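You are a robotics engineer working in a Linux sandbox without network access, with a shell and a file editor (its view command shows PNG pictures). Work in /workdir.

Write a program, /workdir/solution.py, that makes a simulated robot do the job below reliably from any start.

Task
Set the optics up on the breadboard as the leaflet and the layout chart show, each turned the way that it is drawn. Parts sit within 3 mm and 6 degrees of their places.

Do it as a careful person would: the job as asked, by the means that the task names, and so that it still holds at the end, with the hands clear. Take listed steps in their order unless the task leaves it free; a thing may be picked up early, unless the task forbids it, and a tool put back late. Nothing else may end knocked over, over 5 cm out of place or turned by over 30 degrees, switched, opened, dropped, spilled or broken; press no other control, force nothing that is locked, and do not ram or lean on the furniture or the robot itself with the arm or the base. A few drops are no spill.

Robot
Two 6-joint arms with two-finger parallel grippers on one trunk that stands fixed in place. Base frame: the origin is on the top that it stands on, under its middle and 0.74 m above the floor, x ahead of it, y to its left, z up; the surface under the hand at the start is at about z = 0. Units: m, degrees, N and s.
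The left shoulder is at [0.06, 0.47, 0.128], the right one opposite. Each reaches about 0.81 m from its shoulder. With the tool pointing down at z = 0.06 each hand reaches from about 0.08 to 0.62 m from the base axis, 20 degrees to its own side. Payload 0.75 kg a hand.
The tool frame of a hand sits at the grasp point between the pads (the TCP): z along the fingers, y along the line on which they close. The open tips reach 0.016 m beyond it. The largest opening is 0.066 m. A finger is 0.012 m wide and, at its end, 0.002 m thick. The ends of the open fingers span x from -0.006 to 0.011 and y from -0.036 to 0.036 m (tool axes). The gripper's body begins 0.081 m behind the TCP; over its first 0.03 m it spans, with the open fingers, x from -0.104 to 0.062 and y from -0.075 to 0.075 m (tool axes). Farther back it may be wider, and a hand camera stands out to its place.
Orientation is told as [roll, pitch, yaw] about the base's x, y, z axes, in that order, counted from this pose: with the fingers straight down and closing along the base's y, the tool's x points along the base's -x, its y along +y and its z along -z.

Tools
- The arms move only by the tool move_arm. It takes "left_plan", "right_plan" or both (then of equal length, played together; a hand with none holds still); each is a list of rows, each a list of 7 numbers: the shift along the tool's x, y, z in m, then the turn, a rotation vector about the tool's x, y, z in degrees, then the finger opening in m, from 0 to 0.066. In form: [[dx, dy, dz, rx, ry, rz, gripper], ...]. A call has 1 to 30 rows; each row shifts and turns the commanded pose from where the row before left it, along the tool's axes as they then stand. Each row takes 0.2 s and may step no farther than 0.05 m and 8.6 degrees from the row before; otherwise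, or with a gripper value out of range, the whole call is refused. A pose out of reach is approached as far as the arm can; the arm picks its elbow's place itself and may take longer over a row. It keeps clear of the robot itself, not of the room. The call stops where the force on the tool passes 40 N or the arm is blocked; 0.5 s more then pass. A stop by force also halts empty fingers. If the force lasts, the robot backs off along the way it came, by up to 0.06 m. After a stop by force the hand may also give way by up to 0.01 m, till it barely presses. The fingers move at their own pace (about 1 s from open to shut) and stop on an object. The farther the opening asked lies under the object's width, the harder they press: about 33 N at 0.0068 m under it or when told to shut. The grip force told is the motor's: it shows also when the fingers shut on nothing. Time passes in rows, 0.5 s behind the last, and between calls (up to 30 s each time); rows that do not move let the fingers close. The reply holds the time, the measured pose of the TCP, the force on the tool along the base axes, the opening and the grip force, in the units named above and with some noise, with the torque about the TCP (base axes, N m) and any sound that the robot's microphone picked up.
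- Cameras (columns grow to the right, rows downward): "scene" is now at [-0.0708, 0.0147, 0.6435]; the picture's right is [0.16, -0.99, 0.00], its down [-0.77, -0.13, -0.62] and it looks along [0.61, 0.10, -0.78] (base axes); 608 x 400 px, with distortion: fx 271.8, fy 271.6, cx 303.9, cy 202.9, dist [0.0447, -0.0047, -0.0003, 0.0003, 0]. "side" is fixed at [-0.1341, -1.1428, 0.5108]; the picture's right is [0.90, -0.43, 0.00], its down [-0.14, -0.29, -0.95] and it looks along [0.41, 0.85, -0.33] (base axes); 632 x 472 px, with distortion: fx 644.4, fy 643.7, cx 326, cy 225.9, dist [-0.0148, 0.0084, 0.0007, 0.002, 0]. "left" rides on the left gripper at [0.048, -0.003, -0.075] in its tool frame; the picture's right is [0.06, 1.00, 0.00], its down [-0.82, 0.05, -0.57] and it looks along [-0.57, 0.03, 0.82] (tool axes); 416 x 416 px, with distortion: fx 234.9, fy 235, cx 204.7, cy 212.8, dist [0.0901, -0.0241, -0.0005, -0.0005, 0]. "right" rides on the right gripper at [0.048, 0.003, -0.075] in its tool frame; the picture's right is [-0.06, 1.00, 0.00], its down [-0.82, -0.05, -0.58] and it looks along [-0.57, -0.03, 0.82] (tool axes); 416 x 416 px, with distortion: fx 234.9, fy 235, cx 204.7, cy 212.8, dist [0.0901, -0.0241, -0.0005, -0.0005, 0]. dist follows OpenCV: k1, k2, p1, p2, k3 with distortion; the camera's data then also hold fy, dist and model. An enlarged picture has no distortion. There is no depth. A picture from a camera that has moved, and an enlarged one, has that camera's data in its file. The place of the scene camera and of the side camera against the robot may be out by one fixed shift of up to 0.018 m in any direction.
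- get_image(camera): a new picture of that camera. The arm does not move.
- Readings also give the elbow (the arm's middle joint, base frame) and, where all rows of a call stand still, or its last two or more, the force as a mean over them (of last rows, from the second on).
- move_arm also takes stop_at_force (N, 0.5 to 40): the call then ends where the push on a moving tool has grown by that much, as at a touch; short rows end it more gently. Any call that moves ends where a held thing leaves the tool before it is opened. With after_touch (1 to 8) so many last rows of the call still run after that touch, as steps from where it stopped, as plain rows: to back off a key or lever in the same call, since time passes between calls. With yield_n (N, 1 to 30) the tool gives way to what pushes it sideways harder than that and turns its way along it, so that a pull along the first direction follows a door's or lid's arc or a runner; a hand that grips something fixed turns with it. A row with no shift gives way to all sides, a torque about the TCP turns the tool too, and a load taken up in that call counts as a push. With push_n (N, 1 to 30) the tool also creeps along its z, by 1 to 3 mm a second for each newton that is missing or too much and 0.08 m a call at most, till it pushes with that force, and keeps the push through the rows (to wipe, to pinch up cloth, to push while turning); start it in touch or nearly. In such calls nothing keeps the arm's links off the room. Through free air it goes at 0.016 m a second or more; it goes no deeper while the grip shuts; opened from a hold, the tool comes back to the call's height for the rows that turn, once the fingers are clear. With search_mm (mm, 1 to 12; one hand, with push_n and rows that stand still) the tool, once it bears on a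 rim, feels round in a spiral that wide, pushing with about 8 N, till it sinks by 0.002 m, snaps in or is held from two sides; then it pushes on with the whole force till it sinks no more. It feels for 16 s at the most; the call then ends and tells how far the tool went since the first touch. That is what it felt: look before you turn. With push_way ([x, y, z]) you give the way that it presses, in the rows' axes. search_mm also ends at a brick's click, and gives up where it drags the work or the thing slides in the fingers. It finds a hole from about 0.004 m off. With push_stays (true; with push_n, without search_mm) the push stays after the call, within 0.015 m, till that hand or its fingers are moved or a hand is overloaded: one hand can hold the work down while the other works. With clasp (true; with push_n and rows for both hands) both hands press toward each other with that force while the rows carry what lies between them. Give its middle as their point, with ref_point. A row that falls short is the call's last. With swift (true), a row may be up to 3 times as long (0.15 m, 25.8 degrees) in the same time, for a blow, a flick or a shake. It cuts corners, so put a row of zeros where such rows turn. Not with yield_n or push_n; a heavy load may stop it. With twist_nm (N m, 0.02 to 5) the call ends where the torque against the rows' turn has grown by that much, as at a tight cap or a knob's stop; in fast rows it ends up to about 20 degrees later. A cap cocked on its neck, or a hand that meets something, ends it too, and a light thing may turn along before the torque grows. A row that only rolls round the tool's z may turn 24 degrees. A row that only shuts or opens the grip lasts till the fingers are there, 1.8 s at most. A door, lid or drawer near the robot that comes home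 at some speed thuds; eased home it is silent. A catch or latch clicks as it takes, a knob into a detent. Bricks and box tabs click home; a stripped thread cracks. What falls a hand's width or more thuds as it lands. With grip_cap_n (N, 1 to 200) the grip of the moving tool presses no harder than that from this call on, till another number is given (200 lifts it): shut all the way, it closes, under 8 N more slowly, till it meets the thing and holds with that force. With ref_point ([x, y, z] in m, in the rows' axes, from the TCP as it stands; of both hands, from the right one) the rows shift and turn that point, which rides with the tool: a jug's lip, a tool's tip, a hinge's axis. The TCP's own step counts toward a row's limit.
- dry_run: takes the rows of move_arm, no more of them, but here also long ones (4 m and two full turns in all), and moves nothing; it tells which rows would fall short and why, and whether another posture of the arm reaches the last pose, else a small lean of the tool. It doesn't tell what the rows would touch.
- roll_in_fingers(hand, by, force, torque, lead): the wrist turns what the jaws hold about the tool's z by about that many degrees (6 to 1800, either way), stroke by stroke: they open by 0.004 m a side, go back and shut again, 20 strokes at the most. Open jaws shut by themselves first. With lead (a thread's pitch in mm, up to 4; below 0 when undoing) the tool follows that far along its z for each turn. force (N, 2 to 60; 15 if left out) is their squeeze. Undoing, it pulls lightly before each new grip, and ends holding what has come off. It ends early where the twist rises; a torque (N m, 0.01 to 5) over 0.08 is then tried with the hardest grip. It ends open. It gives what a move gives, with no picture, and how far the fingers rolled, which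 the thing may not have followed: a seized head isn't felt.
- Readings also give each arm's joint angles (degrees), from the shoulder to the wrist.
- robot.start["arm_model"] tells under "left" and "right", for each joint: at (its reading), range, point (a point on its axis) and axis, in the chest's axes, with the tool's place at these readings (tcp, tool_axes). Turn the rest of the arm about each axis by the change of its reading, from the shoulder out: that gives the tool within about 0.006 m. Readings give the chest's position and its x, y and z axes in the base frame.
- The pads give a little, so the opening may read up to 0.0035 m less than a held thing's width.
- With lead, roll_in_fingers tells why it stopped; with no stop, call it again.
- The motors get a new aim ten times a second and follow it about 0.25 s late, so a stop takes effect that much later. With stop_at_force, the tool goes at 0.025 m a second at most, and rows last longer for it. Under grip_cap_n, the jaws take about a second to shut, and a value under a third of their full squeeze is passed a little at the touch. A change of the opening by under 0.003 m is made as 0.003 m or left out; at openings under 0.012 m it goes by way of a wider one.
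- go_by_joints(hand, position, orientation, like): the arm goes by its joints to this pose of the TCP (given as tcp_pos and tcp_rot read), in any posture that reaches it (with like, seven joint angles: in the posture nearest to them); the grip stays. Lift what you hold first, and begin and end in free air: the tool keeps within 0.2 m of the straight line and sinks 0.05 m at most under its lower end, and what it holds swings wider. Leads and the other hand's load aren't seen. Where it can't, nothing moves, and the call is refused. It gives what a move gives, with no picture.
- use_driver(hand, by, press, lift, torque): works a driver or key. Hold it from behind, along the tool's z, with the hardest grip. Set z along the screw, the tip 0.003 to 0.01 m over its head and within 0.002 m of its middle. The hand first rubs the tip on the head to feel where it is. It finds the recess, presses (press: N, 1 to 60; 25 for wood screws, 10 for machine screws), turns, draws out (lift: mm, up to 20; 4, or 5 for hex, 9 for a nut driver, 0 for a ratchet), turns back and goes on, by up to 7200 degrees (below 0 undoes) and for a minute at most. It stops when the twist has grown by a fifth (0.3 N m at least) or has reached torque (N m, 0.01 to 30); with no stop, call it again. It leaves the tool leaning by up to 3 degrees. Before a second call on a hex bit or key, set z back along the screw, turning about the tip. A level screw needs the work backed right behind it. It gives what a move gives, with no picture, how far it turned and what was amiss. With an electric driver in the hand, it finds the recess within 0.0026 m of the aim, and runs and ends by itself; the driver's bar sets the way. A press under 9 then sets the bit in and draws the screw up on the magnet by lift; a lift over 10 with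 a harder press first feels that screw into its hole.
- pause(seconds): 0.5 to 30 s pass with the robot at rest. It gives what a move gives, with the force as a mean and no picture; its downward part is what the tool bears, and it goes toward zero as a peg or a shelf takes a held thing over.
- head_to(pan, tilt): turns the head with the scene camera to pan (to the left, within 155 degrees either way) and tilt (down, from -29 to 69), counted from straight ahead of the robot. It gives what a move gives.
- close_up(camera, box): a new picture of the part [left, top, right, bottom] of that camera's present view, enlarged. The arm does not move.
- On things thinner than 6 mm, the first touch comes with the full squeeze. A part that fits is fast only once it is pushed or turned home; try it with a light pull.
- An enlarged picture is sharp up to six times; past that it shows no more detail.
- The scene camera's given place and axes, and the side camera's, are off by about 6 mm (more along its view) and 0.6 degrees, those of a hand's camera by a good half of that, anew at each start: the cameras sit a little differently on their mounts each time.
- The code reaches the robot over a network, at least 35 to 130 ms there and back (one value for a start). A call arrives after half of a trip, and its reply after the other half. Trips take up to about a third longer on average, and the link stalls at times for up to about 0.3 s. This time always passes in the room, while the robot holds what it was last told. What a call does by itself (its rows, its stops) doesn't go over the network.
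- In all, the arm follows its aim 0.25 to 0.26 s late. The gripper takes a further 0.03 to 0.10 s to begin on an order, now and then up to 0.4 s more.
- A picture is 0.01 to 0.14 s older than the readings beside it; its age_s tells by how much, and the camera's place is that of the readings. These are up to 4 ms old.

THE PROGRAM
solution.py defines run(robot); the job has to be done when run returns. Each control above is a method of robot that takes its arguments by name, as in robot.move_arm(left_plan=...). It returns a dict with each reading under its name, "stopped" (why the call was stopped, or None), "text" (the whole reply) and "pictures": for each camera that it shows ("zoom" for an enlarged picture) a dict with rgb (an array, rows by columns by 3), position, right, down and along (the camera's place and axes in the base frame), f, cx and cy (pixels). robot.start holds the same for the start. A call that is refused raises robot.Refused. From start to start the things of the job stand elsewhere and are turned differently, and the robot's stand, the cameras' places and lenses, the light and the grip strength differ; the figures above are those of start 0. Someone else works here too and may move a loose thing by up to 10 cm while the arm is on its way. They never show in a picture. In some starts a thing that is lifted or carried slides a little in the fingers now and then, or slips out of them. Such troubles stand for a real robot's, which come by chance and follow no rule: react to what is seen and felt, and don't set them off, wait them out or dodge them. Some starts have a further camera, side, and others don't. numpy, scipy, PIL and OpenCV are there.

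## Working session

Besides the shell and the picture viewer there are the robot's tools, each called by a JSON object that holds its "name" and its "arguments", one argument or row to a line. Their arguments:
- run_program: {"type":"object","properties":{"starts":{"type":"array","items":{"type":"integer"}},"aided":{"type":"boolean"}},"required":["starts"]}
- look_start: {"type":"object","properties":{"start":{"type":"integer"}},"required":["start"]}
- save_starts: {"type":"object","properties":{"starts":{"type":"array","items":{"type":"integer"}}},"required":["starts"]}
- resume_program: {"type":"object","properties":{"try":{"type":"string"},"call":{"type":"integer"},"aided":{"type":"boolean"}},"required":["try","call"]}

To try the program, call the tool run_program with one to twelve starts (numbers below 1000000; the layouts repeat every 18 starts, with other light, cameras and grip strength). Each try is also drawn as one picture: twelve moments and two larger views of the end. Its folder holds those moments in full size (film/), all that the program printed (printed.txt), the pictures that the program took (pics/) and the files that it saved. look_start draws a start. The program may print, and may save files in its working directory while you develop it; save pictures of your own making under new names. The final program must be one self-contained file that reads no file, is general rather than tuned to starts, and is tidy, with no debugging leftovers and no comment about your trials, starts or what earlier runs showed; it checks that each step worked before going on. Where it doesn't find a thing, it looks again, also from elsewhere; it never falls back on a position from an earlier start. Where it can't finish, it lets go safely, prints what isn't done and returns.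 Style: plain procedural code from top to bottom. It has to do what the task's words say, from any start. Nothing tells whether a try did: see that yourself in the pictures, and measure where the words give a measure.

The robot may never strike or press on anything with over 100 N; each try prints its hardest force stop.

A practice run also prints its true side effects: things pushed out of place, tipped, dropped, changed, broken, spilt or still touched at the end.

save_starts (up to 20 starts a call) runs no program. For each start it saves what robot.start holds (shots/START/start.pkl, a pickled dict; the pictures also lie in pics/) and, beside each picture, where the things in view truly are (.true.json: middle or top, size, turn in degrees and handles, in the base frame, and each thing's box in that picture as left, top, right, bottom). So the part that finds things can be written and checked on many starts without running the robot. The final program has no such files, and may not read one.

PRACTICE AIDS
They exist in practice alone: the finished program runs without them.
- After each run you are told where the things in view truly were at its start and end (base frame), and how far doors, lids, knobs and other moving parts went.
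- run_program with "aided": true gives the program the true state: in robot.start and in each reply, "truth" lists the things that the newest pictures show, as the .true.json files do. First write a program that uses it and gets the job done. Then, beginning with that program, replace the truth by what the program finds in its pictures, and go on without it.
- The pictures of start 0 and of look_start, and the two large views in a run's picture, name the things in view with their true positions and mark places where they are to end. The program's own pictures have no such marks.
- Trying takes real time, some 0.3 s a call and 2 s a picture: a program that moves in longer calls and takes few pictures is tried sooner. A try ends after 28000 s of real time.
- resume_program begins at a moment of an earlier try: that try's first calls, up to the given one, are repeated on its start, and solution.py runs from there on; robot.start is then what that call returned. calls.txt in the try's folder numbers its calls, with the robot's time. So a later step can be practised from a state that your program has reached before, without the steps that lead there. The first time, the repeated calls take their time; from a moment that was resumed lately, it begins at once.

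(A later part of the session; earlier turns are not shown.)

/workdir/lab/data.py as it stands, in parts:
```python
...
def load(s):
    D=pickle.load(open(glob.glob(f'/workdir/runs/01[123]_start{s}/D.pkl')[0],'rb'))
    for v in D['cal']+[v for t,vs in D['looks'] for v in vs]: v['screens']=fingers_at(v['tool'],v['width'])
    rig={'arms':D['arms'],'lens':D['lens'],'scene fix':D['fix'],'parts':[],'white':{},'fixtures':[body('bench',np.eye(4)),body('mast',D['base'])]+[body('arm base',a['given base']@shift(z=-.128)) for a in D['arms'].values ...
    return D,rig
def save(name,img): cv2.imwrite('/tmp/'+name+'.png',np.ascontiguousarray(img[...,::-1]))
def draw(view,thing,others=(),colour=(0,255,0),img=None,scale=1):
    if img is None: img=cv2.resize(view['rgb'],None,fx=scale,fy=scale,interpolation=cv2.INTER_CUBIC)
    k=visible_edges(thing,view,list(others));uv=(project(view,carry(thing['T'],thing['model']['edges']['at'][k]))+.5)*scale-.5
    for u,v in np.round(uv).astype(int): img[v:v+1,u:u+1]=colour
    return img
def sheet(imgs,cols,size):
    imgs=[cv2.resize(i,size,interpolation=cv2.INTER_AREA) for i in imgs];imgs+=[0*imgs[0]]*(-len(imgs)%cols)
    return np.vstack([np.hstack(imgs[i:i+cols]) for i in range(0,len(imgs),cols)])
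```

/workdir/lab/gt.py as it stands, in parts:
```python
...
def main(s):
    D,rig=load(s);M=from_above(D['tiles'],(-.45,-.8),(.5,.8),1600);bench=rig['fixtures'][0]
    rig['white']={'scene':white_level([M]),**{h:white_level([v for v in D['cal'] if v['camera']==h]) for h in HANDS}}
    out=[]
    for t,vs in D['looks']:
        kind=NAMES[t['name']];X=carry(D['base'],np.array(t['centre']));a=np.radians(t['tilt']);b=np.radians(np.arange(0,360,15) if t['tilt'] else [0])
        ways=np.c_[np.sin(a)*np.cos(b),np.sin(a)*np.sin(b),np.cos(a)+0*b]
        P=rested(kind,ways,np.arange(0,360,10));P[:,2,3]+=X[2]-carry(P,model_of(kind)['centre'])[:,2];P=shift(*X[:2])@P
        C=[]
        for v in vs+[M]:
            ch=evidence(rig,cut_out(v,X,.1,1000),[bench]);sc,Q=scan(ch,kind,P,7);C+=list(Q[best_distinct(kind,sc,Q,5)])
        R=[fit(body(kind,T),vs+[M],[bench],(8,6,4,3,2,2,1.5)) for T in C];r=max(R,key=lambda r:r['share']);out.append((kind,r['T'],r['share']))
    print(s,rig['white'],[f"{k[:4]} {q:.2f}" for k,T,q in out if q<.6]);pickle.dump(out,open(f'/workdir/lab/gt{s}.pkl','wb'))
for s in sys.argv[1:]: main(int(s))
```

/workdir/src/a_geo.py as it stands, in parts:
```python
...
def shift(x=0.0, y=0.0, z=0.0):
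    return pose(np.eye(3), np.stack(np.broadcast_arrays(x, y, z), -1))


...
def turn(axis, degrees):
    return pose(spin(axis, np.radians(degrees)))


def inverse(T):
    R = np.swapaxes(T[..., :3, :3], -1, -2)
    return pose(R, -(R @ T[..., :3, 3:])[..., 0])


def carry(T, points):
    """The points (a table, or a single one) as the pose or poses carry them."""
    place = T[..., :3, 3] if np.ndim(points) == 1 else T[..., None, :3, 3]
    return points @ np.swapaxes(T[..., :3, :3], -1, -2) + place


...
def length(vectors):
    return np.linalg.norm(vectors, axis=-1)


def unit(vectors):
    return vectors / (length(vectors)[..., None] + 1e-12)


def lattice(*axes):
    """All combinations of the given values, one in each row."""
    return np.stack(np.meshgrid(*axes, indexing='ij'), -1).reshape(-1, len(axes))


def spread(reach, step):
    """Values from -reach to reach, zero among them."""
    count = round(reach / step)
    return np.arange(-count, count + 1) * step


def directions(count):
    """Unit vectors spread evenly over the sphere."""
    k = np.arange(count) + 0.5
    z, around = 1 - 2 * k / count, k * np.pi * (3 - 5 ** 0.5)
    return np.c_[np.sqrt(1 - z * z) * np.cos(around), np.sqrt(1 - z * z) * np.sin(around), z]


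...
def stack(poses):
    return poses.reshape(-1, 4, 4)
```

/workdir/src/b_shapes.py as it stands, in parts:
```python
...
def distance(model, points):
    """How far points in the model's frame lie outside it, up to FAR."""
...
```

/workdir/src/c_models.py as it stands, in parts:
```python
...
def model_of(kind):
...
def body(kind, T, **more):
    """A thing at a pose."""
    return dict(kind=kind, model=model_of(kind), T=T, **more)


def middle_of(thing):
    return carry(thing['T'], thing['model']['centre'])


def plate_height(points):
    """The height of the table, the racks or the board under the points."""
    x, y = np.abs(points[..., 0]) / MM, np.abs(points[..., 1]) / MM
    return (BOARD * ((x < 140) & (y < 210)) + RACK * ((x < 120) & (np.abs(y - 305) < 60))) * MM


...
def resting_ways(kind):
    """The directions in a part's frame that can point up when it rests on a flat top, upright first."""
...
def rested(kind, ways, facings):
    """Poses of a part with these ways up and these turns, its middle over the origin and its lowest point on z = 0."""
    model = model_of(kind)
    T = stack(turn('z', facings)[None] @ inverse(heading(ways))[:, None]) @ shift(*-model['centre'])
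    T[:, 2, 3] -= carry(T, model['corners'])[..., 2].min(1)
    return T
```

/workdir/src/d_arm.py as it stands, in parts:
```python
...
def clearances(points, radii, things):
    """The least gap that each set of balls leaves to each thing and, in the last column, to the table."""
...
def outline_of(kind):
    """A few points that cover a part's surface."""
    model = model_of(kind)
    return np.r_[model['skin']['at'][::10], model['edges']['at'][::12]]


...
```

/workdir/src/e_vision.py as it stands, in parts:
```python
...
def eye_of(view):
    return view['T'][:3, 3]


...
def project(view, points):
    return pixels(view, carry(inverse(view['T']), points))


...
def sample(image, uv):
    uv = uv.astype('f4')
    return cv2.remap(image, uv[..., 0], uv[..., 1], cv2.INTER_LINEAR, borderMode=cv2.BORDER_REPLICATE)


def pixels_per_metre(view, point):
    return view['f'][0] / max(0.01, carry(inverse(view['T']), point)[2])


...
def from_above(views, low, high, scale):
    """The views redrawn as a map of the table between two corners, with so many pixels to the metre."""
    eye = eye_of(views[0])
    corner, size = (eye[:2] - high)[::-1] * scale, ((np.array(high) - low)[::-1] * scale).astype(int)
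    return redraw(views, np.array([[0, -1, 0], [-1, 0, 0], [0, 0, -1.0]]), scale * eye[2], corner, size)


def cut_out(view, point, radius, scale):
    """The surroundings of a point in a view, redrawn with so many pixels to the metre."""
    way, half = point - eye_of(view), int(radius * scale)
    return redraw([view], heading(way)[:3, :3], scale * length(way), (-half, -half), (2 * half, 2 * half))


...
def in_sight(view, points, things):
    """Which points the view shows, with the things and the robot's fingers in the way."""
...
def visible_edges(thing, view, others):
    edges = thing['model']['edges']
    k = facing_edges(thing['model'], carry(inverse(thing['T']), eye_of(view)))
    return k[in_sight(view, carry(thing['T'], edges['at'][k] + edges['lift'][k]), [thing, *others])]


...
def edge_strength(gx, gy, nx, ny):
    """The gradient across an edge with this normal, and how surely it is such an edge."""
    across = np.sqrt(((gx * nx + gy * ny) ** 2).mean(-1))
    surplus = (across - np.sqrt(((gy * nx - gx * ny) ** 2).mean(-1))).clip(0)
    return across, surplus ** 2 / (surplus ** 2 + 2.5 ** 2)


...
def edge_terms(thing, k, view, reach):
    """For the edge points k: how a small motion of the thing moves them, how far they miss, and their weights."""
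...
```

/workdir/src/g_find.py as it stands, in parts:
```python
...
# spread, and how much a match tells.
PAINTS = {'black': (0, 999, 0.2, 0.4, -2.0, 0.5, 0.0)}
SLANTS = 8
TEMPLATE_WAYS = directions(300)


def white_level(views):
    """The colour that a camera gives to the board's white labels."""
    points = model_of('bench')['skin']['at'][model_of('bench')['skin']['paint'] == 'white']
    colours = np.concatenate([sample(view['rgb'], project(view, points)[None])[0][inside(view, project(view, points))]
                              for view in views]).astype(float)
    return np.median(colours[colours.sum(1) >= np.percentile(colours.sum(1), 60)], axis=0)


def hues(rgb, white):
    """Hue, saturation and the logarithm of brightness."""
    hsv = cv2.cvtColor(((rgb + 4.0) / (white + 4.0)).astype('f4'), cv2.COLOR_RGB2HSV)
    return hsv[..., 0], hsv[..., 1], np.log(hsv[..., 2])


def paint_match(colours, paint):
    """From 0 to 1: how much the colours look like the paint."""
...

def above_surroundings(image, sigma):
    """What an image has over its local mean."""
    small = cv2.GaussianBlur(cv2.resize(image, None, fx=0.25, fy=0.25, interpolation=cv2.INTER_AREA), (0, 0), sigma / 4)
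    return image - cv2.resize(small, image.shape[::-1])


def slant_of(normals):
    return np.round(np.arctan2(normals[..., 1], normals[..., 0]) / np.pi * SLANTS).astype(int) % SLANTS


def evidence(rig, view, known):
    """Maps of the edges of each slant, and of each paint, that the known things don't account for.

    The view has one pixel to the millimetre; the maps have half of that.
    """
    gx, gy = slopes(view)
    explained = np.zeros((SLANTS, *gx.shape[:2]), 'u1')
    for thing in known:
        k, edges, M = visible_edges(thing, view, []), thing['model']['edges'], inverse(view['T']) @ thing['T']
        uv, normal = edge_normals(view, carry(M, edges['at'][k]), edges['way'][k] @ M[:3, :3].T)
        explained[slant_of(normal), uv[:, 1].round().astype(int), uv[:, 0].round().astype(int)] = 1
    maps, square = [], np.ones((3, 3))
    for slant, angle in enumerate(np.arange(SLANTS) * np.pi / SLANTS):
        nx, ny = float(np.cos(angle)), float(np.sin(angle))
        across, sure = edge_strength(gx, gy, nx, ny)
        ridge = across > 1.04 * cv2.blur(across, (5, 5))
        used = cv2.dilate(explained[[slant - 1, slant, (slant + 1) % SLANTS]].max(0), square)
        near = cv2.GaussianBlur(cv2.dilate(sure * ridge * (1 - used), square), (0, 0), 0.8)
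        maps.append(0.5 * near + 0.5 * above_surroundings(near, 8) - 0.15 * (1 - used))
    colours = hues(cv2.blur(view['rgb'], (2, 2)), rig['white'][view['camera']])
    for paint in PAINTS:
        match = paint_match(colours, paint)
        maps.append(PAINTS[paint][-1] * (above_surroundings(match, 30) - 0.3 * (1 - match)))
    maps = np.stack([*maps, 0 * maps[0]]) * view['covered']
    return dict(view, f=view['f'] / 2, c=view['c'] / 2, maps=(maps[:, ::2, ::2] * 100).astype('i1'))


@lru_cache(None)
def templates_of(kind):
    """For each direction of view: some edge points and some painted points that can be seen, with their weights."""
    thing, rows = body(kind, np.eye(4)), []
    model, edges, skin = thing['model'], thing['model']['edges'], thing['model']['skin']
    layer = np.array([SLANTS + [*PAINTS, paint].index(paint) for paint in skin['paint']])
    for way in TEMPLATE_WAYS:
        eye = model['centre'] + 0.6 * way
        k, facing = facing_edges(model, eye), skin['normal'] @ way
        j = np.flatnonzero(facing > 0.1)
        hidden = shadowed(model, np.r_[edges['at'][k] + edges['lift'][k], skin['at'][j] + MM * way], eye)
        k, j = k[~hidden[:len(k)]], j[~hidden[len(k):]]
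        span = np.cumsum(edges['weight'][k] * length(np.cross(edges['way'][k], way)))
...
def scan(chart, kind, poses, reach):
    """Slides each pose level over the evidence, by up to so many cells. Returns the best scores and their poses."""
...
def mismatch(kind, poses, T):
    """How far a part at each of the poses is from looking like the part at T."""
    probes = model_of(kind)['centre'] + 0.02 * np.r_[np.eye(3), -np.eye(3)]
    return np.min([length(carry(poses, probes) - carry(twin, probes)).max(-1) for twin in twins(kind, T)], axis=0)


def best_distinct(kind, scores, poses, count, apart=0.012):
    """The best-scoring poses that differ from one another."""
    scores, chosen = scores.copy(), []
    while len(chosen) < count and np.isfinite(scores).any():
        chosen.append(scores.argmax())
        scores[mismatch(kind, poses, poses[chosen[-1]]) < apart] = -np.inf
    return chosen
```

```bash
cd /workdir/lab; export OMP_NUM_THREADS=1 OPENBLAS_NUM_THREADS=1; python3 - <<'EOF'
from data import *
ims=[]
for s in (4,6,8,2):
    D,rig=load(s);M=from_above(D['tiles'],(-.45,-.8),(.5,.8),1600);G=pickle.load(open(f'gt{s}.pkl','rb'));row=[]
    for (t,vs),(k,T,q) in zip(D['looks'],G):
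        th=body(k,T);X=middle_of(th)
        a=fit(th,vs[:1],rig['fixtures'][:1],(8,6,4,3,2,2,1.5));b=fit(th,[M],rig['fixtures'][:1],(4,3,2,1.5))
        r1,r2=unit(middle_of(a)-eye_of(vs[0])),unit(middle_of(b)-eye_of(M));n=unit(np.cross(r1,r2))
        row.append(f"{k[:3]}{vs[0]['camera'][0]} {a['share']:.2f}/{b['share']:.2f} {n@(middle_of(a)-middle_of(b))*1e3:.1f}")
        if q<.39:
            for v in (vs[0],M): ims.append(draw(cut_out(v,X,.06,2000),th,rig['fixtures'][:1]))
    print(s,' | '.join(row))
save('a',sheet(ims,6,(240,240)))
EOF
```

```text
4 bear 0.70/0.47 -3.5 | vapr 0.60/0.58 -0.7 | quar 0.61/0.58 -2.4 | irir 0.41/0.61 -2.1 | fibr 0.56/0.59 -1.7 | filr 0.70/0.64 -1.2 | mirr 0.58/0.63 0.0 | isor 0.79/0.69 0.1 | lenr 0.65/0.57 -0.7 | splr 0.68/0.67 0.5 | mirr 0.59/0.36 -0.9 | halr 0.62/0.70 0.8 | mirl 0.59/0.52 -0.4 | phol 0.23/0.26 -0.9 | shil 0.93/0.83 0.1
6 filr 0.56/0.67 -3.1 | isor 0.32/0.69 -4.2 | bear 0.45/0.68 -2.9 | vapr 0.56/0.67 0.0 | fibr 0.32/0.61 -2.4 | mirr 0.49/0.49 0.0 | irir 0.58/0.47 -1.6 | quar 0.66/0.61 -0.8 | mirl 0.45/0.47 0.2 | hall 0.74/0.71 0.0 | phol 0.73/0.58 -0.0 | mirl 0.59/0.18 0.2 | lenl 0.71/0.78 0.4 | shil 0.63/0.87 0.7 | spll 0.66/0.80 0.5
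8 fibr 0.60/0.49 -1.3 | isor 0.80/0.64 -0.6 | quar 0.61/0.65 -0.0 | filr 0.69/0.71 -0.7 | vapr 0.65/0.62 -1.0 | irir 0.49/0.56 0.6 | mirr 0.41/0.31 0.6 | bear 0.52/0.62 0.9 | mirr 0.56/0.47 0.6 | halr 0.55/0.65 -0.8 | lenr 0.60/0.55 0.1 | mirl 0.63/0.50 0.3 | phol 0.71/0.63 -0.0 | shil 0.90/0.90 0.6 | spll 0.84/0.52 0.5
2 vapr 0.64/0.72 -0.4 | isor 0.69/0.61 -0.3 | filr 0.66/0.67 -0.5 | irir 0.46/0.53 -0.8 | mirr 0.47/0.61 -0.5 | fibr 0.65/0.53 0.0 | quar 0.60/0.70 -0.2 | bear 0.41/0.38 -0.2 | lenr 0.62/0.52 -1.6 | shir 0.71/0.75 -0.5 | mirr 0.55/0.57 -0.8 | hall 0.63/0.50 -0.4 | phol 0.62/0.53 -0.1 | mirl 0.52/0.43 0.2 | spll 0.92/0.74 0.2
```

View /tmp/a.png

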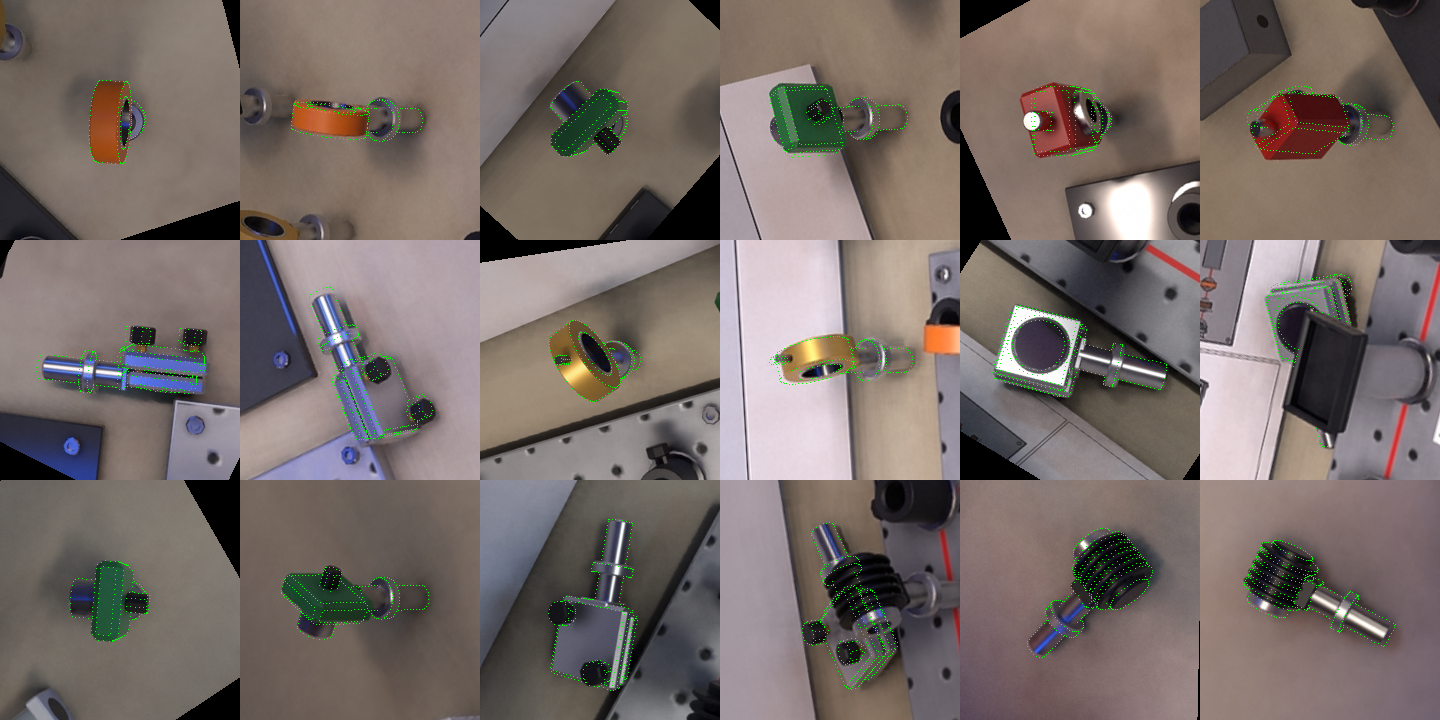

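```bash
cd /workdir/lab; export OMP_NUM_THREADS=1 OPENBLAS_NUM_THREADS=1; python3 - <<'EOF'
from data import *
from g_find import *
import collections
S=collections.defaultdict(list)
for s in range(10):
    D,rig=load(s);M=from_above(D['tiles'],(-.45,-.8),(.5,.8),1600);G=pickle.load(open(f'gt{s}.pkl','rb'))
    W={'scene':white_level([M]),**{h:white_level([v for v in D['cal'] if v['camera']==h]) for h in HANDS}}
    things=[body(k,T) for k,T,q in G]+rig['fixtures'][:1]
    for (t,vs),th in zip(D['looks'],things):
        for v in vs[:1]+[M]:
            a=fit(th,[v],things[-1:],(6,4,3,2,2,1.5))
            if a['share']<.45: continue
            sk=a['model']['skin'];P=carry(a['T'],sk['at']+MM*sk['normal']);ok=(unit(eye_of(v)-P)*(sk['normal']@a['T'][:3,:3].T)).sum(1)>.3
            ok&=in_sight(v,P,[a]+[o for o in things if o is not th])
            if ok.sum()<5: continue
            h=np.stack(hues(sample(v['rgb'],project(v,carry(a['T'],sk['at'][ok]))[None]),W[v['camera']]),-1)[0]
            for p in set(sk['paint'][ok]):
                key=p if p not in('white','glass','steel','black') else p+' '+(th['kind'][:4] if th['kind'][:4] in('lens','vapo','mirr','beam') else '')
                if p=='brass' and th['kind']=='mirror': continue
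                S[key].append(h[sk['paint'][ok]==p])
    P=np.random.default_rng(0).uniform((-.1,-.58,0),(.1,-.42,0),(200,3));S['TABLE'].append(np.stack(hues(sample(M['rgb'],project(M,P)[None]),W['scene']),-1)[0])
    sk=model_of('bench')['skin']
    for p in('steel','dark'):
        P=sk['at'][(sk['paint']==p)&(sk['normal'][:,2]>.9)][::10];S['BENCH '+p].append(np.stack(hues(sample(M['rgb'],project(M,P)[None]),W['scene']),-1)[0])
for p,L in sorted(S.items()):
    a=np.concatenate(L);m=np.degrees(np.angle((np.exp(1j*np.radians(a[:,0]))*a[:,1]).sum()));a[:,0]=(a[:,0]-m+180)%360-180+m
    q=np.percentile(a,[10,50,90],axis=0);print(f'{p:12}',q[:,0].round(),q[:,1],q[:,2])
EOF
```

```text
BENCH dark   [-133. -117.  -82.] [0.05 0.11 0.21] [-2.21 -1.39 -1.22]
BENCH steel  [-129. -117.  -74.] [0.04 0.11 0.25] [-1.96 -0.63 -0.38]
TABLE        [19. 33. 40.] [0.09 0.13 0.17] [-0.57 -0.38 -0.31]
black        [-130.  -47.   47.] [0.05 0.15 0.57] [-1.97 -1.5  -0.81]
black beam   [-132. -106.   18.] [0.05 0.16 0.33] [-3.19 -2.15 -1.5 ]
black mirr   [-131. -101.   34.] [0.04 0.11 0.29] [-2.14 -1.73 -0.93]
black vapo   [-106.  -60.   31.] [0.08 0.12 0.23] [-1.82 -1.63 -1.38]
blue         [-138. -134. -130.] [0.49 0.67 0.72] [-0.84 -0.58 -0.26]
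brass        [35. 38. 40.] [0.39 0.56 0.62] [-0.87 -0.57 -0.3 ]
brown        [11. 19. 22.] [0.36 0.46 0.53] [-1.41 -0.97 -0.43]
glass        [-129. -102.   23.] [0.07 0.18 0.39] [-1.87 -1.28 -0.73]
glass lens   [-131. -115.  -10.] [0.06 0.15 0.27] [-1.34 -0.97 -0.68]
glass mirr   [-116. -106.   -6.] [0.06 0.12 0.36] [-1.83 -0.79 -0.31]
glass vapo   [-152. -138. -128.] [0.07 0.16 0.23] [-0.57 -0.37 -0.14]
green        [131. 141. 154.] [0.28 0.5  0.59] [-1.27 -0.93 -0.54]
grey         [-171. -124.   24.] [0.03 0.07 0.14] [-1.19 -0.98 -0.22]
orange       [18. 22. 24.] [0.57 0.74 0.83] [-0.75 -0.26 -0.01]
purple       [-98. -93. -86.] [0.37 0.51 0.56] [-1.21 -0.62 -0.23]
red          [-1.  2.  6.] [0.51 0.71 0.79] [-0.93 -0.62 -0.27]
steel        [-130.  -43.   38.] [0.04 0.13 0.42] [-1.34 -0.87 -0.54]
steel beam   [-128.  -69.   35.] [0.04 0.11 0.23] [-1.83 -0.89 -0.61]
steel lens   [-134. -112.   37.] [0.03 0.09 0.22] [-1.36 -0.85 -0.61]
steel mirr   [-156. -117.   18.] [0.03 0.09 0.35] [-1.25 -0.79 -0.15]
white        [-149. -104.    7.] [0.02 0.05 0.14] [-0.26 -0.08  0.04]
white lens   [-240. -128.  -61.] [0.01 0.06 0.23] [-0.49 -0.26  0.01]
white vapo   [-134. -117.   19.] [0.04 0.1  0.2 ] [-0.88 -0.35  0.1 ]
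yellow       [40. 45. 47.] [0.51 0.7  0.79] [-0.88 -0.27 -0.01]
```

```bash
cd /workdir && python3 - <<'EOF'
s=open('src/g_find.py').read()
s=s.replace("""PAINTS = {'black': (0, 999, 0.2, 0.4, -2.0, 0.5, 0.0)}
""","""PAINTS = {
    'red': (2, 4, 0.7, 0.12, -0.6, 0.35, 1), 'orange': (22, 3.5, 0.74, 0.1, -0.3, 0.3, 1),
    'brass': (38, 3.5, 0.55, 0.1, -0.55, 0.35, 1), 'yellow': (45, 3.5, 0.69, 0.11, -0.35, 0.35, 1),
    'green': (141, 12, 0.48, 0.13, -0.9, 0.35, 1), 'blue': (226, 5, 0.66, 0.09, -0.55, 0.3, 1),
    'purple': (267, 6, 0.5, 0.1, -0.65, 0.4, 1), 'brown': (18, 6, 0.46, 0.08, -0.95, 0.35, 1),
    'black': (0, 999, 0.15, 0.3, -2.7, 0.6, 0.5), 'white': (0, 999, 0.06, 0.08, -0.05, 0.17, 0.5),
    'grey': (0, 999, 0.06, 0.05, -0.95, 0.22, 0.5), 'steel': (0, 999, 0.1, 0.15, -0.85, 0.22, 0.25),
}
""")
s=s.replace("""        maps.append(PAINTS[paint][-1] * (above_surroundings(match, 30) - 0.3 * (1 - match)))
""","""        used = np.zeros(match.shape, 'u1')
        for thing in known:
            for piece in thing['model']['pieces']:
                if piece['paint'] == paint != 'steel':
                    corners = project(view, carry(thing['T'], piece['points'])).round().astype('i4')
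                    cv2.fillConvexPoly(used, cv2.convexHull(corners), 1)
        match *= 1 - 0.8 * cv2.dilate(used, square)
        maps.append(PAINTS[paint][-1] * (above_surroundings(match, 30) - 0.3 * (1 - match)))
""")
s+='''

def grounded(rig, kind, T, eye):
    """The part slid along the line of sight till it rests on the bench."""
    ray = unit(carry(T, model_of(kind)['centre']) - eye)
    slides = np.arange(-0.04, 0.03, 0.001)
    poses = shift(*(slides[:, None] * ray / -ray[2]).T) @ T
    sunk = (-clearances(carry(poses, outline_of(kind)), 0, rig['fixtures'][:1]).min(1)).clip(0)
    return poses[(3 * sunk - slides).argmin()]


def near(T, place=0.003, lean=4.0, facing=6.0, height=None):
    """A prior for a fit: the thing is at T, give or take so many metres and degrees."""
    doubt = np.r_[place, place, height or place, np.radians([lean, lean, facing])]
    axes = np.kron(np.eye(2), T[:3, :3])
    return T, axes.T @ np.diag(4 / doubt ** 2) @ axes


def upright(T):
    return T[..., 2, 2] > 0.995


def refine(rig, thing, view, others, reach=0.004):
    """Fits a resting part in one view, and scores it: the length of edge found, less that of edge missed."""
    scale = pixels_per_metre(view, middle_of(thing))
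    reaches = np.geomspace(max(2, reach * scale), 1.5, 6)
    prior = near(thing['T'], 0.005, 0.5 if upright(thing['T']) else 5, 10, 0.001 if upright(thing['T']) else 0.002)
    thing = fit(thing, [view], others, reaches, prior)
    return dict(thing, score=judge(rig, thing, view, others))


def judge(rig, thing, view, others):
    """How much speaks for the thing being where it is: edges found less edges missed, and likewise its paint."""
    k, skin = visible_edges(thing, view, others), thing['model']['skin']
    if len(k) < 5:
        return 0.0
    tolerance = max(1.0, 0.0005 * pixels_per_metre(view, middle_of(thing)))
    _, miss, sure, weight = edge_terms(thing, k, view, tolerance)
    ray = unit(carry(inverse(thing['T']), eye_of(view)) - thing['model']['centre'])
    seen = 3 * weight * length(np.cross(thing['model']['edges']['way'][k], ray))
    score = seen @ (sure * (np.abs(miss) < tolerance) - 0.3)
    j = np.flatnonzero(skin['normal'] @ ray > 0.2)
    j = j[in_sight(view, carry(thing['T'], skin['at'][j] + MM * ray), [thing, *others])]
    if len(j):
        colours = hues(sample(view['rgb'], project(view, carry(thing['T'], skin['at'][j]))[None]),
                       rig['white'][view['camera']])
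        for paint in set(skin['paint'][j]) & set(PAINTS):
            area = skin['weight'] * (skin['normal'][j] @ ray) * (skin['paint'][j] == paint)
            score += PAINTS[paint][-1] * area @ (paint_match(colours, paint)[0] - 0.5) / 6
    return score


@lru_cache(None)
def likely_poses(kind, thorough):
    """The ways in which a part may lie about: at rest on a flat top or, if thorough, also leaning on something."""
    ways = resting_ways(kind)
    if thorough:
        ways = np.r_[ways, directions(110)[directions(110)[:, 2] < 0.85]]
    elif kind in POSTED:
        ways = ways[ways[:, 2] > -0.5]
    poses = rested(kind, ways, np.arange(0, 360, 12 if thorough else 10))
    return poses[best_distinct(kind, -np.arange(len(poses), dtype=float), poses, len(poses), 0.003)]


def promising(chart, kind, point):
    """Whether there are enough unexplained edges, and enough of the part's colour, near the point."""
    u, v = project(chart, point).astype(int)
    maps = chart['maps'][:, max(0, v - 30):v + 30, max(0, u - 30):u + 30]
    paint = max(set(model_of(kind)['skin']['paint']) & set(PAINTS) - {'steel', 'black'} or {'steel'},
                key=lambda name: (model_of(kind)['skin']['paint'] == name).sum())
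    coloured = kind in ('mirror', 'beam dump') or (maps[SLANTS + [*PAINTS].index(paint)] > 15).sum() > 25
    return coloured and (maps[:SLANTS] > 40).sum() > 150


def search(rig, view, kinds, spots, thorough=False):
    """The best fits of each kind of part round the spots, in a view; parts that are known are left out."""
    known = [rig['fixtures'][0], *[part for part in rig['parts'] if part['T'] is not None]]
    corners = np.array([eye_of(view) + (spot - eye_of(view)) * eye_of(view)[2] / (eye_of(view)[2] - z)
                        for spot in np.c_[spots, np.zeros(len(spots))] for z in (0, 0.09)])[:, :2]
    chart = evidence(rig, from_above([view], corners.min(0) - 0.11, corners.max(0) + 0.11, 1000), known)
    found = []
    for kind in kinds:
        scans = [scan(chart, kind, shift(x, y, 0.006) @ likely_poses(kind, thorough), 16)
                 for x, y in spots if promising(chart, kind, np.array([x, y, 0.035]))]
        if scans:
            scores, poses = map(np.concatenate, zip(*scans))
            for i in best_distinct(kind, scores, poses, 24 if kind == 'mirror' else 8):
                guess = body(kind, grounded(rig, kind, poses[i], eye_of(view)), scan=scores[i])
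                found.append(refine(rig, guess, view, known))
    return found


def table_spots(rig):
    """Points 64 mm apart all over the free part of the table."""
    x, y = lattice(np.arange(0, 0.68, 0.064), spread(0.64, 0.064)).T
    spots = carry(rig['fixtures'][1]['T'], np.c_[x, y, 0.02 + 0 * x])
    return spots[clearances(spots[:, None], 0, rig['fixtures'][1:])[:, :-1].min(1) > -0.012, :2]
'''
open('src/g_find.py','w').write(s)
EOF
cat > lab/s1.py <<'EOF'
from data import *
from g_find import *
KINDS=sorted({p[0] for s in STEPS for p in s})
def main(s):
    D,rig=load(s);M=from_above(D['tiles'],(-.45,-.8),(.5,.8),1600);G=pickle.load(open(f'gt{s}.pkl','rb'))
    rig['white']={'scene':white_level([M])};rig['fixtures']+=[body('easel',D['base']@shift(D['E']['centre'][0]-.0965,y)) for y in (-.2,.2)]
    t=time.time();F=search(rig,M,KINDS,table_spots(rig));t=time.time()-t;out=[]
    for k in KINDS:
        C=sorted([f for f in F if f['kind']==k],key=lambda f:-f['score']);gs=[T for kk,T,q in G if kk==k]
        d=np.array([[mismatch(k,f['T'][None],T)[0] for T in gs] for f in C]);pl=np.array([[length(middle_of(f)-carry(T,model_of(k)['centre'])) for T in gs] for f in C])
        good=[max([f['score'] for f,x in zip(C,d[:,i]) if x<.011],default=-1) for i in range(len(gs))];bad=max([f['score'] for f,x in zip(C,pl) if x.min()>.03],default=0);amb=max([f['score'] for f,x,y in zip(C,pl,d) if x.min()<.03 and y.min()>.011],default=0)
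        if min(good)<1.5*bad or min(good)<1.15*amb: out.append(f"{k[:4]} {np.round(good)} amb {amb:.0f} bad {bad:.0f}")
    print(s,round(t),'|'.join(out),flush=True)
for s in sys.argv[1:]: main(int(s))
EOF
cd lab; export OMP_NUM_THREADS=1 OPENBLAS_NUM_THREADS=1; time (python3 s1.py 0 1 2 3 4 & python3 s1.py 5 6 7 8 9; wait)
```

```text
5 18 beam [66.] amb 120 bad -11|fibr [-1] amb 96 bad 14|filt [194.] amb 193 bad -26|half [-1] amb 138 bad 53|lens [43.] amb 0 bad 103|mirr [169.  -1.  60.] amb 4 bad 74|shie [299.] amb 282 bad 88|vapo [120.] amb 130 bad -20
0 19 fibr [-1] amb 123 bad 26|filt [196.] amb 197 bad 0|iris [-1] amb 61 bad 17|lens [-1] amb 95 bad 27|mirr [ -1.  -1. 192.] amb 71 bad 122|quar [-1] amb 168 bad 79|shie [351.] amb 329 bad 110|vapo [108.] amb 116 bad 67
6 14 beam [128.] amb 157 bad 129|filt [205.] amb 208 bad 0|half [-1] amb 151 bad 52|lens [-1] amb 148 bad 43|mirr [250.  -1.  -1.] amb 0 bad 166|quar [-1] amb 87 bad 35|shie [399.] amb 376 bad -14|vapo [152.] amb 157 bad 99
1 13 beam [74.] amb 83 bad 66|filt [163.] amb 167 bad -50|half [-1] amb 165 bad 40|iris [-1] amb 122 bad 68|lens [-1] amb 104 bad 42|mirr [ -1. 148. 243.] amb 153 bad 139|quar [-1] amb 90 bad 39|shie [406.] amb 391 bad 175|vapo [152.] amb 151 bad 65
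2 14 beam [-1] amb 17 bad -44|filt [175.] amb 184 bad 0|half [99.] amb -10 bad 68|lens [80.] amb 0 bad 75|mirr [-1. -1. 95.] amb 96 bad 143|vapo [167.] amb 170 bad 8
7 14 filt [102.] amb 119 bad 0|lens [-1] amb 102 bad 42|mirr [258.  -1. 272.] amb -21 bad 151|shie [291.] amb 266 bad 122|vapo [136.] amb 135 bad 22
3 13 beam [-1] amb 0 bad -23|filt [208.] amb 208 bad 0|half [-1] amb 161 bad 74|iris [-1] amb 118 bad 25|lens [-1] amb 65 bad 23|mirr [-1 -1 -1] amb 127 bad -34|quar [-1] amb 131 bad 28|shie [389.] amb 382 bad 145|vapo [76.] amb 90 bad 98
8 14 beam [-1] amb 169 bad 20|filt [210.] amb 212 bad -10|iris [-1] amb 73 bad 20|lens [-1] amb 90 bad 106|mirr [-1. -1.  6.] amb 72 bad 6|shie [385.] amb 390 bad 59|vapo [82.] amb 91 bad 100
4 14 filt [169.] amb 175 bad -5|lens [-1] amb 78 bad 46|mirr [ -1.  -1. 230.] amb 43 bad 40|shie [366.] amb 341 bad 18|vapo [105.] amb 68 bad 83
9 14 beam [-1] amb 205 bad 82|fibr [-1] amb 107 bad 20|filt [97.] amb 99 bad 0|mirr [218.  -1. 221.] amb 10 bad 125|shie [323.] amb 299 bad 216|vapo [168.] amb 178 bad 77
real	1m23.366s
user	2m34.895s
sys	0m6.892s
```

```bash
cd /workdir/lab; export OMP_NUM_THREADS=1 OPENBLAS_NUM_THREADS=1; cat > s2.py <<'EOF'
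from data import *
from g_find import *
s=int(sys.argv[1]);D,rig=load(s);M=from_above(D['tiles'],(-.45,-.8),(.5,.8),1600);G=pickle.load(open(f'gt{s}.pkl','rb'))
rig['white']={'scene':white_level([M])}
for k in sys.argv[2:]:
    F=search(rig,M,[k],table_spots(rig))
    for kk,T,q in G:
        if kk==k: th=body(k,T);r=refine(rig,th,M,rig['fixtures'][:1]);print('GT',k,middle_of(th)*1e3,T[2,:3],round(r['score']),round(r['share'],2))
    for f in F[:12 if k=='mirror' else 4]: print('  ',middle_of(f)*1e3,f['T'][2,:3],round(f['scan']),round(f['score']),round(f['share'],2))
EOF
python3 s2.py 3 'half-wave plate' mirror 'beam dump'
```

```text
GT half-wave plate [ 32.72 168.48  51.92] [-0. -0.  1.] 175 0.67
   [ 47.3  175.35  35.33] [ 0. -0.  1.] 203 161 0.61
   [ 59.99 198.73   9.11] [-0.04  0.98  0.21] 171 36 0.23
   [105.77 185.7    9.81] [-0.05  0.97  0.22] 168 74 0.58
   [100.65 177.41  10.27] [0.02 0.97 0.23] 148 39 0.29
GT mirror [ 88.66 -83.86  28.22] [-0.99  0.01 -0.16] 203 0.54
GT mirror [ 0.73 56.9  28.55] [-0.99  0.   -0.16] 89 0.44
GT mirror [-91.05  75.76  27.99] [-0.99 -0.01 -0.15] 144 0.49
   [104.17 -85.43  10.57] [-0.99  0.   -0.14] 251 127 0.57
   [249.24 213.3   17.98] [-0.07 -1.   -0.01] 243 -81 0.2
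   [252.4  168.97  16.7 ] [-0.1   0.99 -0.05] 237 -66 0.2
   [243.82 188.38  19.88] [-0.15 -0.99  0.03] 224 -99 0.18
   [241.98 176.52  11.85] [ 0.9  -0.31  0.31] 218 -79 0.19
   [223.   182.53  11.44] [ 0.88 -0.37  0.29] 217 -80 0.19
   [101.17 -83.59   6.7 ] [ 0.9  -0.3   0.31] 215 -42 0.23
   [ 56.24 -44.83  15.01] [-0.13  0.99  0.03] 213 -70 0.19
   [217.94 161.52  11.36] [ 0.91 -0.31  0.29] 213 -69 0.2
   [229.8  153.06  17.  ] [-0.11  0.99 -0.04] 213 -58 0.21
   [229.8  168.55  20.39] [-0.09 -0.99  0.05] 213 -107 0.18
   [ 64.82 -49.66   6.22] [ 0.9  -0.31  0.29] 207 -95 0.16
GT beam dump [  0.03 -33.25  52.79] [ 0.01 -0.    1.  ] 19 0.31
   [ 56.9  -51.62   9.28] [0.78 0.59 0.2 ] 224 -49 0.22
   [ 58.8  -52.84   7.32] [ 0.01 -0.99  0.14] 221 -58 0.14
   [ 62.71 -46.63   8.06] [-0.98 -0.    0.19] 216 -44 0.17
   [ 65.97 -48.75   8.44] [-0.98 -0.01  0.21] 216 -40 0.17
```

```bash
cd /workdir && python3 - <<'EOF'
s=open('src/g_find.py').read()
a=s.index("def above_surroundings");b=s.index("def slant_of")
s=s[:a]+'''def local_mean(image, sigma):
    small = cv2.resize(image, None, fx=0.25, fy=0.25, interpolation=cv2.INTER_AREA)
    return cv2.resize(cv2.GaussianBlur(small, (0, 0), sigma / 4), image.shape[::-1])


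def silhouette(view, things, paint):
    """Where the view shows the pieces of the things that have this paint."""
    mask = np.zeros(view['rgb'].shape[:2], 'u1')
    for thing in things:
        for piece in thing['model']['pieces']:
            if piece['paint'] == paint:
                corners = project(view, carry(thing['T'], piece['points'])).round().clip(-9999, 9999).astype('i4')
                cv2.fillConvexPoly(mask, cv2.convexHull(corners), 1)
    return mask


'''+s[b:]
a=s.index("    maps, square = [], np.ones((3, 3))");b=s.index("    return dict(view, f=view['f'] / 2")
s=s[:a]+'''    colours = hues(cv2.blur(view['rgb'], (2, 2)), rig['white'][view['camera']])
    square, paint_maps, blank = np.ones((3, 3)), [], ~view['covered']
    for paint in PAINTS:
        match = paint_match(colours, paint)
        if paint != 'steel':
            used = silhouette(view, known, paint)
            same = cv2.morphologyEx((match > 0.15).astype('u1'), cv2.MORPH_CLOSE, np.ones((5, 5))) & used
            blank |= cv2.erode(same, square) > 0
            match *= 1 - 0.8 * cv2.dilate(used, square)
        paint_maps.append(PAINTS[paint][-1] * (match - local_mean(match, 30) - 0.3 * (1 - match)))
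    edge_maps = []
    for slant, angle in enumerate(np.arange(SLANTS) * np.pi / SLANTS):
        across, sure = edge_strength(gx, gy, float(np.cos(angle)), float(np.sin(angle)))
        ridge = across > 1.04 * cv2.blur(across, (5, 5))
        used = cv2.dilate(explained[[slant - 1, slant, (slant + 1) % SLANTS]].max(0), square)
        there = cv2.GaussianBlur(cv2.dilate(sure * ridge * (1 - used) * ~blank, square), (0, 0), 0.7)
        chance = local_mean(there, 8).clip(0.15, 0.65)
        edge_maps.append(0.5 * (there * np.log(0.7 / chance) + (1 - there) * (1 - used) * np.log(0.3 / (1 - chance))))
    maps = np.stack([*edge_maps, *paint_maps, 0 * match]) * ~blank
'''+s[b:]
s=s.replace('''    sunk = (-clearances(carry(poses, outline_of(kind)), 0, rig['fixtures'][:1]).min(1)).clip(0)
    return poses[(3 * sunk - slides).argmin()]''','''    points = carry(poses, outline_of(kind))
    room = np.minimum(distance(model_of('bench'), points) + MM, points[..., 2] - plate_height(points)).min(1)
    return poses[(-5 * room.clip(None, 0) - slides).argmin()]''')
s=s.replace("(maps[:SLANTS] > 40).sum() > 150","(maps[:SLANTS] > 20).sum() > 100")
s=s.replace('''            scores, poses = map(np.concatenate, zip(*scans))
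''','''            scores, poses = map(np.concatenate, zip(*scans))
            middles = carry(poses, model_of(kind)['centre'])[:, None]
            scores[clearances(middles, 0, rig['fixtures'][1:])[:, :-1].min(1, initial=FAR) < 0] = -np.inf
''')
open('src/g_find.py','w').write(s)
s=open('lab/s1.py').read()
s=s.replace("d=np.array([[mismatch(k,f['T'][None],T)[0] for T in gs] for f in C])","d=np.array([[mismatch(k,f['T'][None],T)[0] for T in gs] for f in C])*(k not in('vapour cell','shield','filter'))+(k in('vapour cell','shield','filter'))*np.array([[length(middle_of(f)-middle_of(body(k,T))) for T in gs] for f in C])")
s=s.replace("for y in (-.2,.2)]","@shift(.0 if y*D['E']['centre'][1]>0 else .01) for y in (-.2,.2)]")
open('lab/s1.py','w').write(s)
EOF
cd lab; export OMP_NUM_THREADS=1 OPENBLAS_NUM_THREADS=1; time (python3 s1.py 0 1 2 3 4 & python3 s1.py 5 6 7 8 9; wait)
```

```text
Traceback (most recent call last):
  File "/workdir/lab/s1.py", line 14, in <module>
    for s in sys.argv[1:]: main(int(s))
                           ~~~~^^^^^^^^
  File "/workdir/lab/s1.py", line 6, in main
    rig['white']={'scene':white_level([M])};rig['fixtures']+=[body('easel',D['base']@shift(D['E']['centre'][0]-.0965,y)) @shift(.0 if y*D['E']['centre'][1]>0 else .01) for y in (-.2,.2)]
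                                                              ~~~~~~~~~~~~~~~~~~~~~~~~~~~~~~~~~~~~~~~~~~~~~~~~~~~~~~~~~~~^~~~~~~~~~~~~~~~~~~~~~~~~~~~~~~~~~~~~~~~~~~~~~
ValueError: matmul: Input operand 0 does not have enough dimensions (has 0, gufunc core with signature (n?,k),(k,m?)->(n?,m?) requires 1)
Traceback (most recent call last):
  File "/workdir/lab/s1.py", line 14, in <module>
    for s in sys.argv[1:]: main(int(s))
                           ~~~~^^^^^^^^
  File "/workdir/lab/s1.py", line 6, in main
    rig['white']={'scene':white_level([M])};rig['fixtures']+=[body('easel',D['base']@shift(D['E']['centre'][0]-.0965,y)) @shift(.0 if y*D['E']['centre'][1]>0 else .01) for y in (-.2,.2)]
                                                              ~~~~~~~~~~~~~~~~~~~~~~~~~~~~~~~~~~~~~~~~~~~~~~~~~~~~~~~~~~~^~~~~~~~~~~~~~~~~~~~~~~~~~~~~~~~~~~~~~~~~~~~~~
ValueError: matmul: Input operand 0 does not have enough dimensions (has 0, gufunc core with signature (n?,k),(k,m?)->(n?,m?) requires 1)

real	0m4.681s
user	0m7.605s
sys	0m0.647s
```

```bash
cd /workdir && python3 - <<'EOF'
s=open('src/g_find.py').read()
s+='''

def find_easels(rig, view):
    """Adds the two stands with the leaflet and the chart, which show as bright sheets, to the fixtures."""
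    lens, base = rig['lens'], rig['fixtures'][1]['T']
    bright = cv2.GaussianBlur(np.log(lens['rgb'].min(2) + 10.0), (0, 0), 1)
    along = np.linspace(0.05, 0.95, 12)
    rim = np.r_[np.c_[0 * along, 2 * along - 1], np.c_[0 * along, 2 * along - 1],
                np.c_[along, 0 * along + 1], np.c_[along, 0 * along - 1]]
    inward = np.repeat([(0.03, 0), (0.03, 0), (0, -0.035), (0, 0.035)], len(along), axis=0)
    inner, outer = [(rim + side * inward) @ [(0.16, 0, 0.265), (0, 0.21, 0)] for side in (1, -1)]
    x, y, facing = lattice(np.arange(0.38, 0.68, 0.006), spread(0.48, 0.008), spread(16, 2)).T
    guesses, scores = base @ shift(x, y) @ turn('z', facing), []
    for some in np.array_split(guesses, 20):
        a, b = [sample(bright, project(lens, carry(some, points))) for points in (inner, outer)]
        scores.append((a - b).clip(-0.3, 0.3).sum(1) + 0.3 * a.sum(1))
    scores = np.concatenate(scores)
    for _ in range(2):
        best = scores.argmax()
        scores[np.abs(y - y[best]) < 0.36] = -np.inf
        prior = near(guesses[best], 0.01, 0.05, 3, 0.0002)
        rig['fixtures'].append(fit(body('easel', guesses[best]), [view], rig['fixtures'][:1], (12, 8, 4, 2), prior))
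'''
open('src/g_find.py','w').write(s)
s=open('lab/s1.py').read()
a=s.index("rig['fixtures']+=[body('easel'");b=s.index("\n",a)
s=s[:a]+"find_easels(rig,M)"+s[b:]
open('lab/s1.py','w').write(s)
EOF
cd lab; export OMP_NUM_THREADS=1 OPENBLAS_NUM_THREADS=1; python3 - <<'EOF'
from data import *
from g_find import *
ims=[]
for s in range(10):
    D,rig=load(s);M=from_above(D['tiles'],(-.45,-.8),(.5,.8),1600);find_easels(rig,M)
    print(s,[((inverse(D['base'])@e['T']@shift(.0965))[:3,3]*1e3).round() for e in rig['fixtures'][-2:]],[round(e['share'],2) for e in rig['fixtures'][-2:]],D['E']['centre'])
    if s in (0,2,3,6):
        im=None
        for e in rig['fixtures'][1:]: im=draw(rig['lens'],e,img=im)
        ims.append(im)
save('a',sheet(ims,2,(608,400)))
EOF
```

```text
0 [array([ 672., -164.,   -0.]), array([647., 327.,   0.])] [np.float64(0.7), np.float64(0.62)] [0.669, -0.175, 0.133]
1 [array([ 635., -305.,    0.]), array([667., 174.,   0.])] [np.float64(0.52), np.float64(0.64)] [0.641, -0.299, 0.133]
2 [array([ 649., -279.,   -0.]), array([620., 374.,   0.])] [np.float64(0.66), np.float64(0.64)] [0.639, -0.27, 0.133]
3 [array([ 688., -165.,    0.]), array([641., 286.,  -0.])] [np.float64(0.74), np.float64(0.38)] [0.614, 0.268, 0.133]
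4 [array([621., 316.,   0.]), array([ 649., -173.,   -0.])] [np.float64(0.31), np.float64(0.7)] [0.633, 0.308, 0.133]
5 [array([644., 286.,  -0.]), array([ 700., -179.,   -0.])] [np.float64(0.4), np.float64(0.25)] [0.618, 0.278, 0.133]
6 [array([661., 333.,   0.]), array([ 686., -129.,   -0.])] [np.float64(0.46), np.float64(0.69)] [0.669, -0.125, 0.133]
7 [array([ 678., -184.,    0.]), array([677., 284.,  -0.])] [np.float64(0.72), np.float64(0.33)] [0.659, 0.283, 0.133]
8 [array([ 666., -236.,    0.]), array([672., 217.,   0.])] [np.float64(0.61), np.float64(0.61)] [0.669, -0.225, 0.133]
9 [array([ 683., -282.,    0.]), array([676., 186.,   0.])] [np.float64(0.66), np.float64(0.28)] [0.669, -0.275, 0.133]
```

View /tmp/a.png

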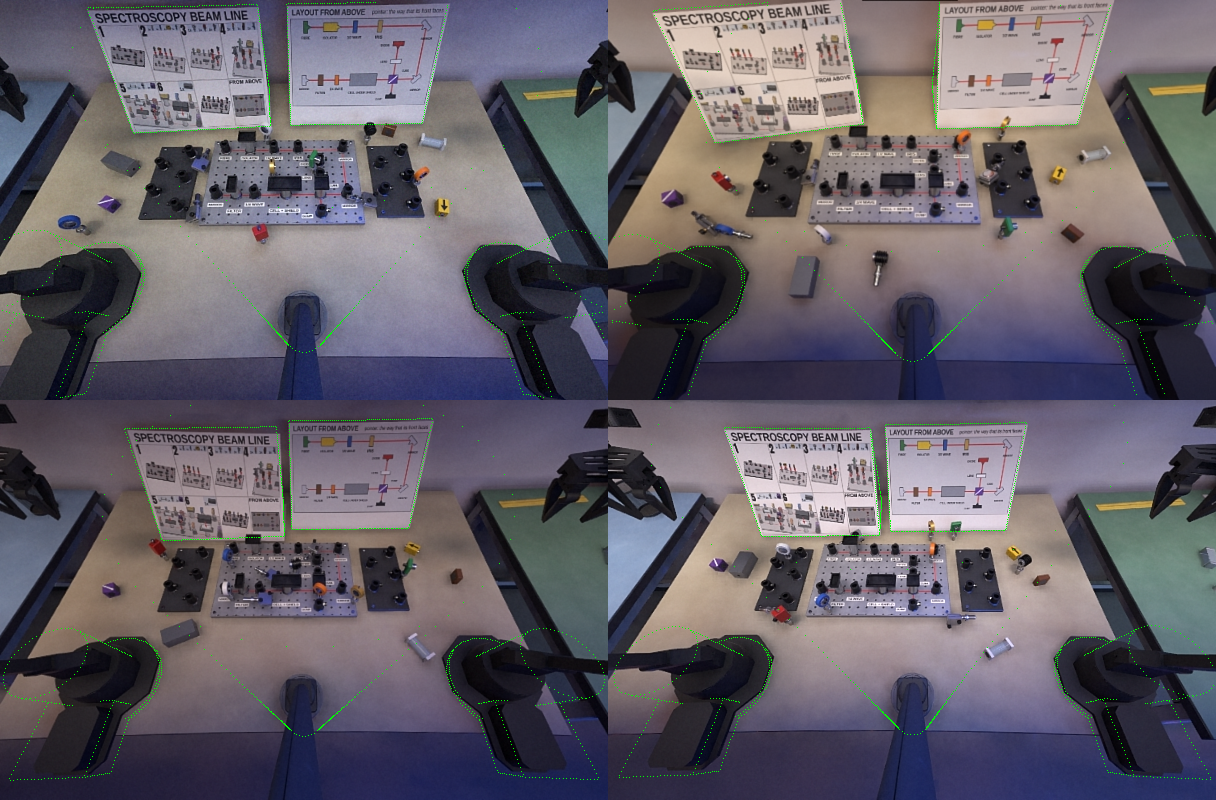

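```bash
cd /workdir/lab; export OMP_NUM_THREADS=1 OPENBLAS_NUM_THREADS=1; time (python3 s1.py 0 1 2 3 4 & python3 s1.py 5 6 7 8 9; wait)
```

```text
0 19 iris [69.] amb 0 bad 72|mirr [101.  -1. 192.] amb -72 bad 53
5 18 beam [66.] amb 80 bad 57|lens [95.] amb 0 bad 103|mirr [169.  -1. 258.] amb -55 bad 20
1 13 beam [74.] amb 83 bad 37|lens [-1] amb 104 bad 106|mirr [239. 148.  -1.] amb 193 bad 118
6 14 mirr [250. 111.  -1.] amb 11 bad 34
2 14 half [48.] amb 0 bad 68|lens [80.] amb 0 bad 75|mirr [ 6. -1. 95.] amb -11 bad 61|shie [-1] amb 0 bad 30
7 13 mirr [258.  -1. 272.] amb 35 bad 14
3 14 vapo [91.] amb 0 bad 70
8 14 lens [93.] amb 0 bad 105|mirr [-1. 99. 80.] amb 0 bad 42|vapo [91.] amb 0 bad 99
4 13 mirr [ -1. 179. 230.] amb 17 bad 65
9 13 beam [153.] amb 196 bad 56|mirr [215.  -1. 225.] amb 61 bad 43
real	1m27.311s
user	2m45.476s
sys	0m5.798s
```

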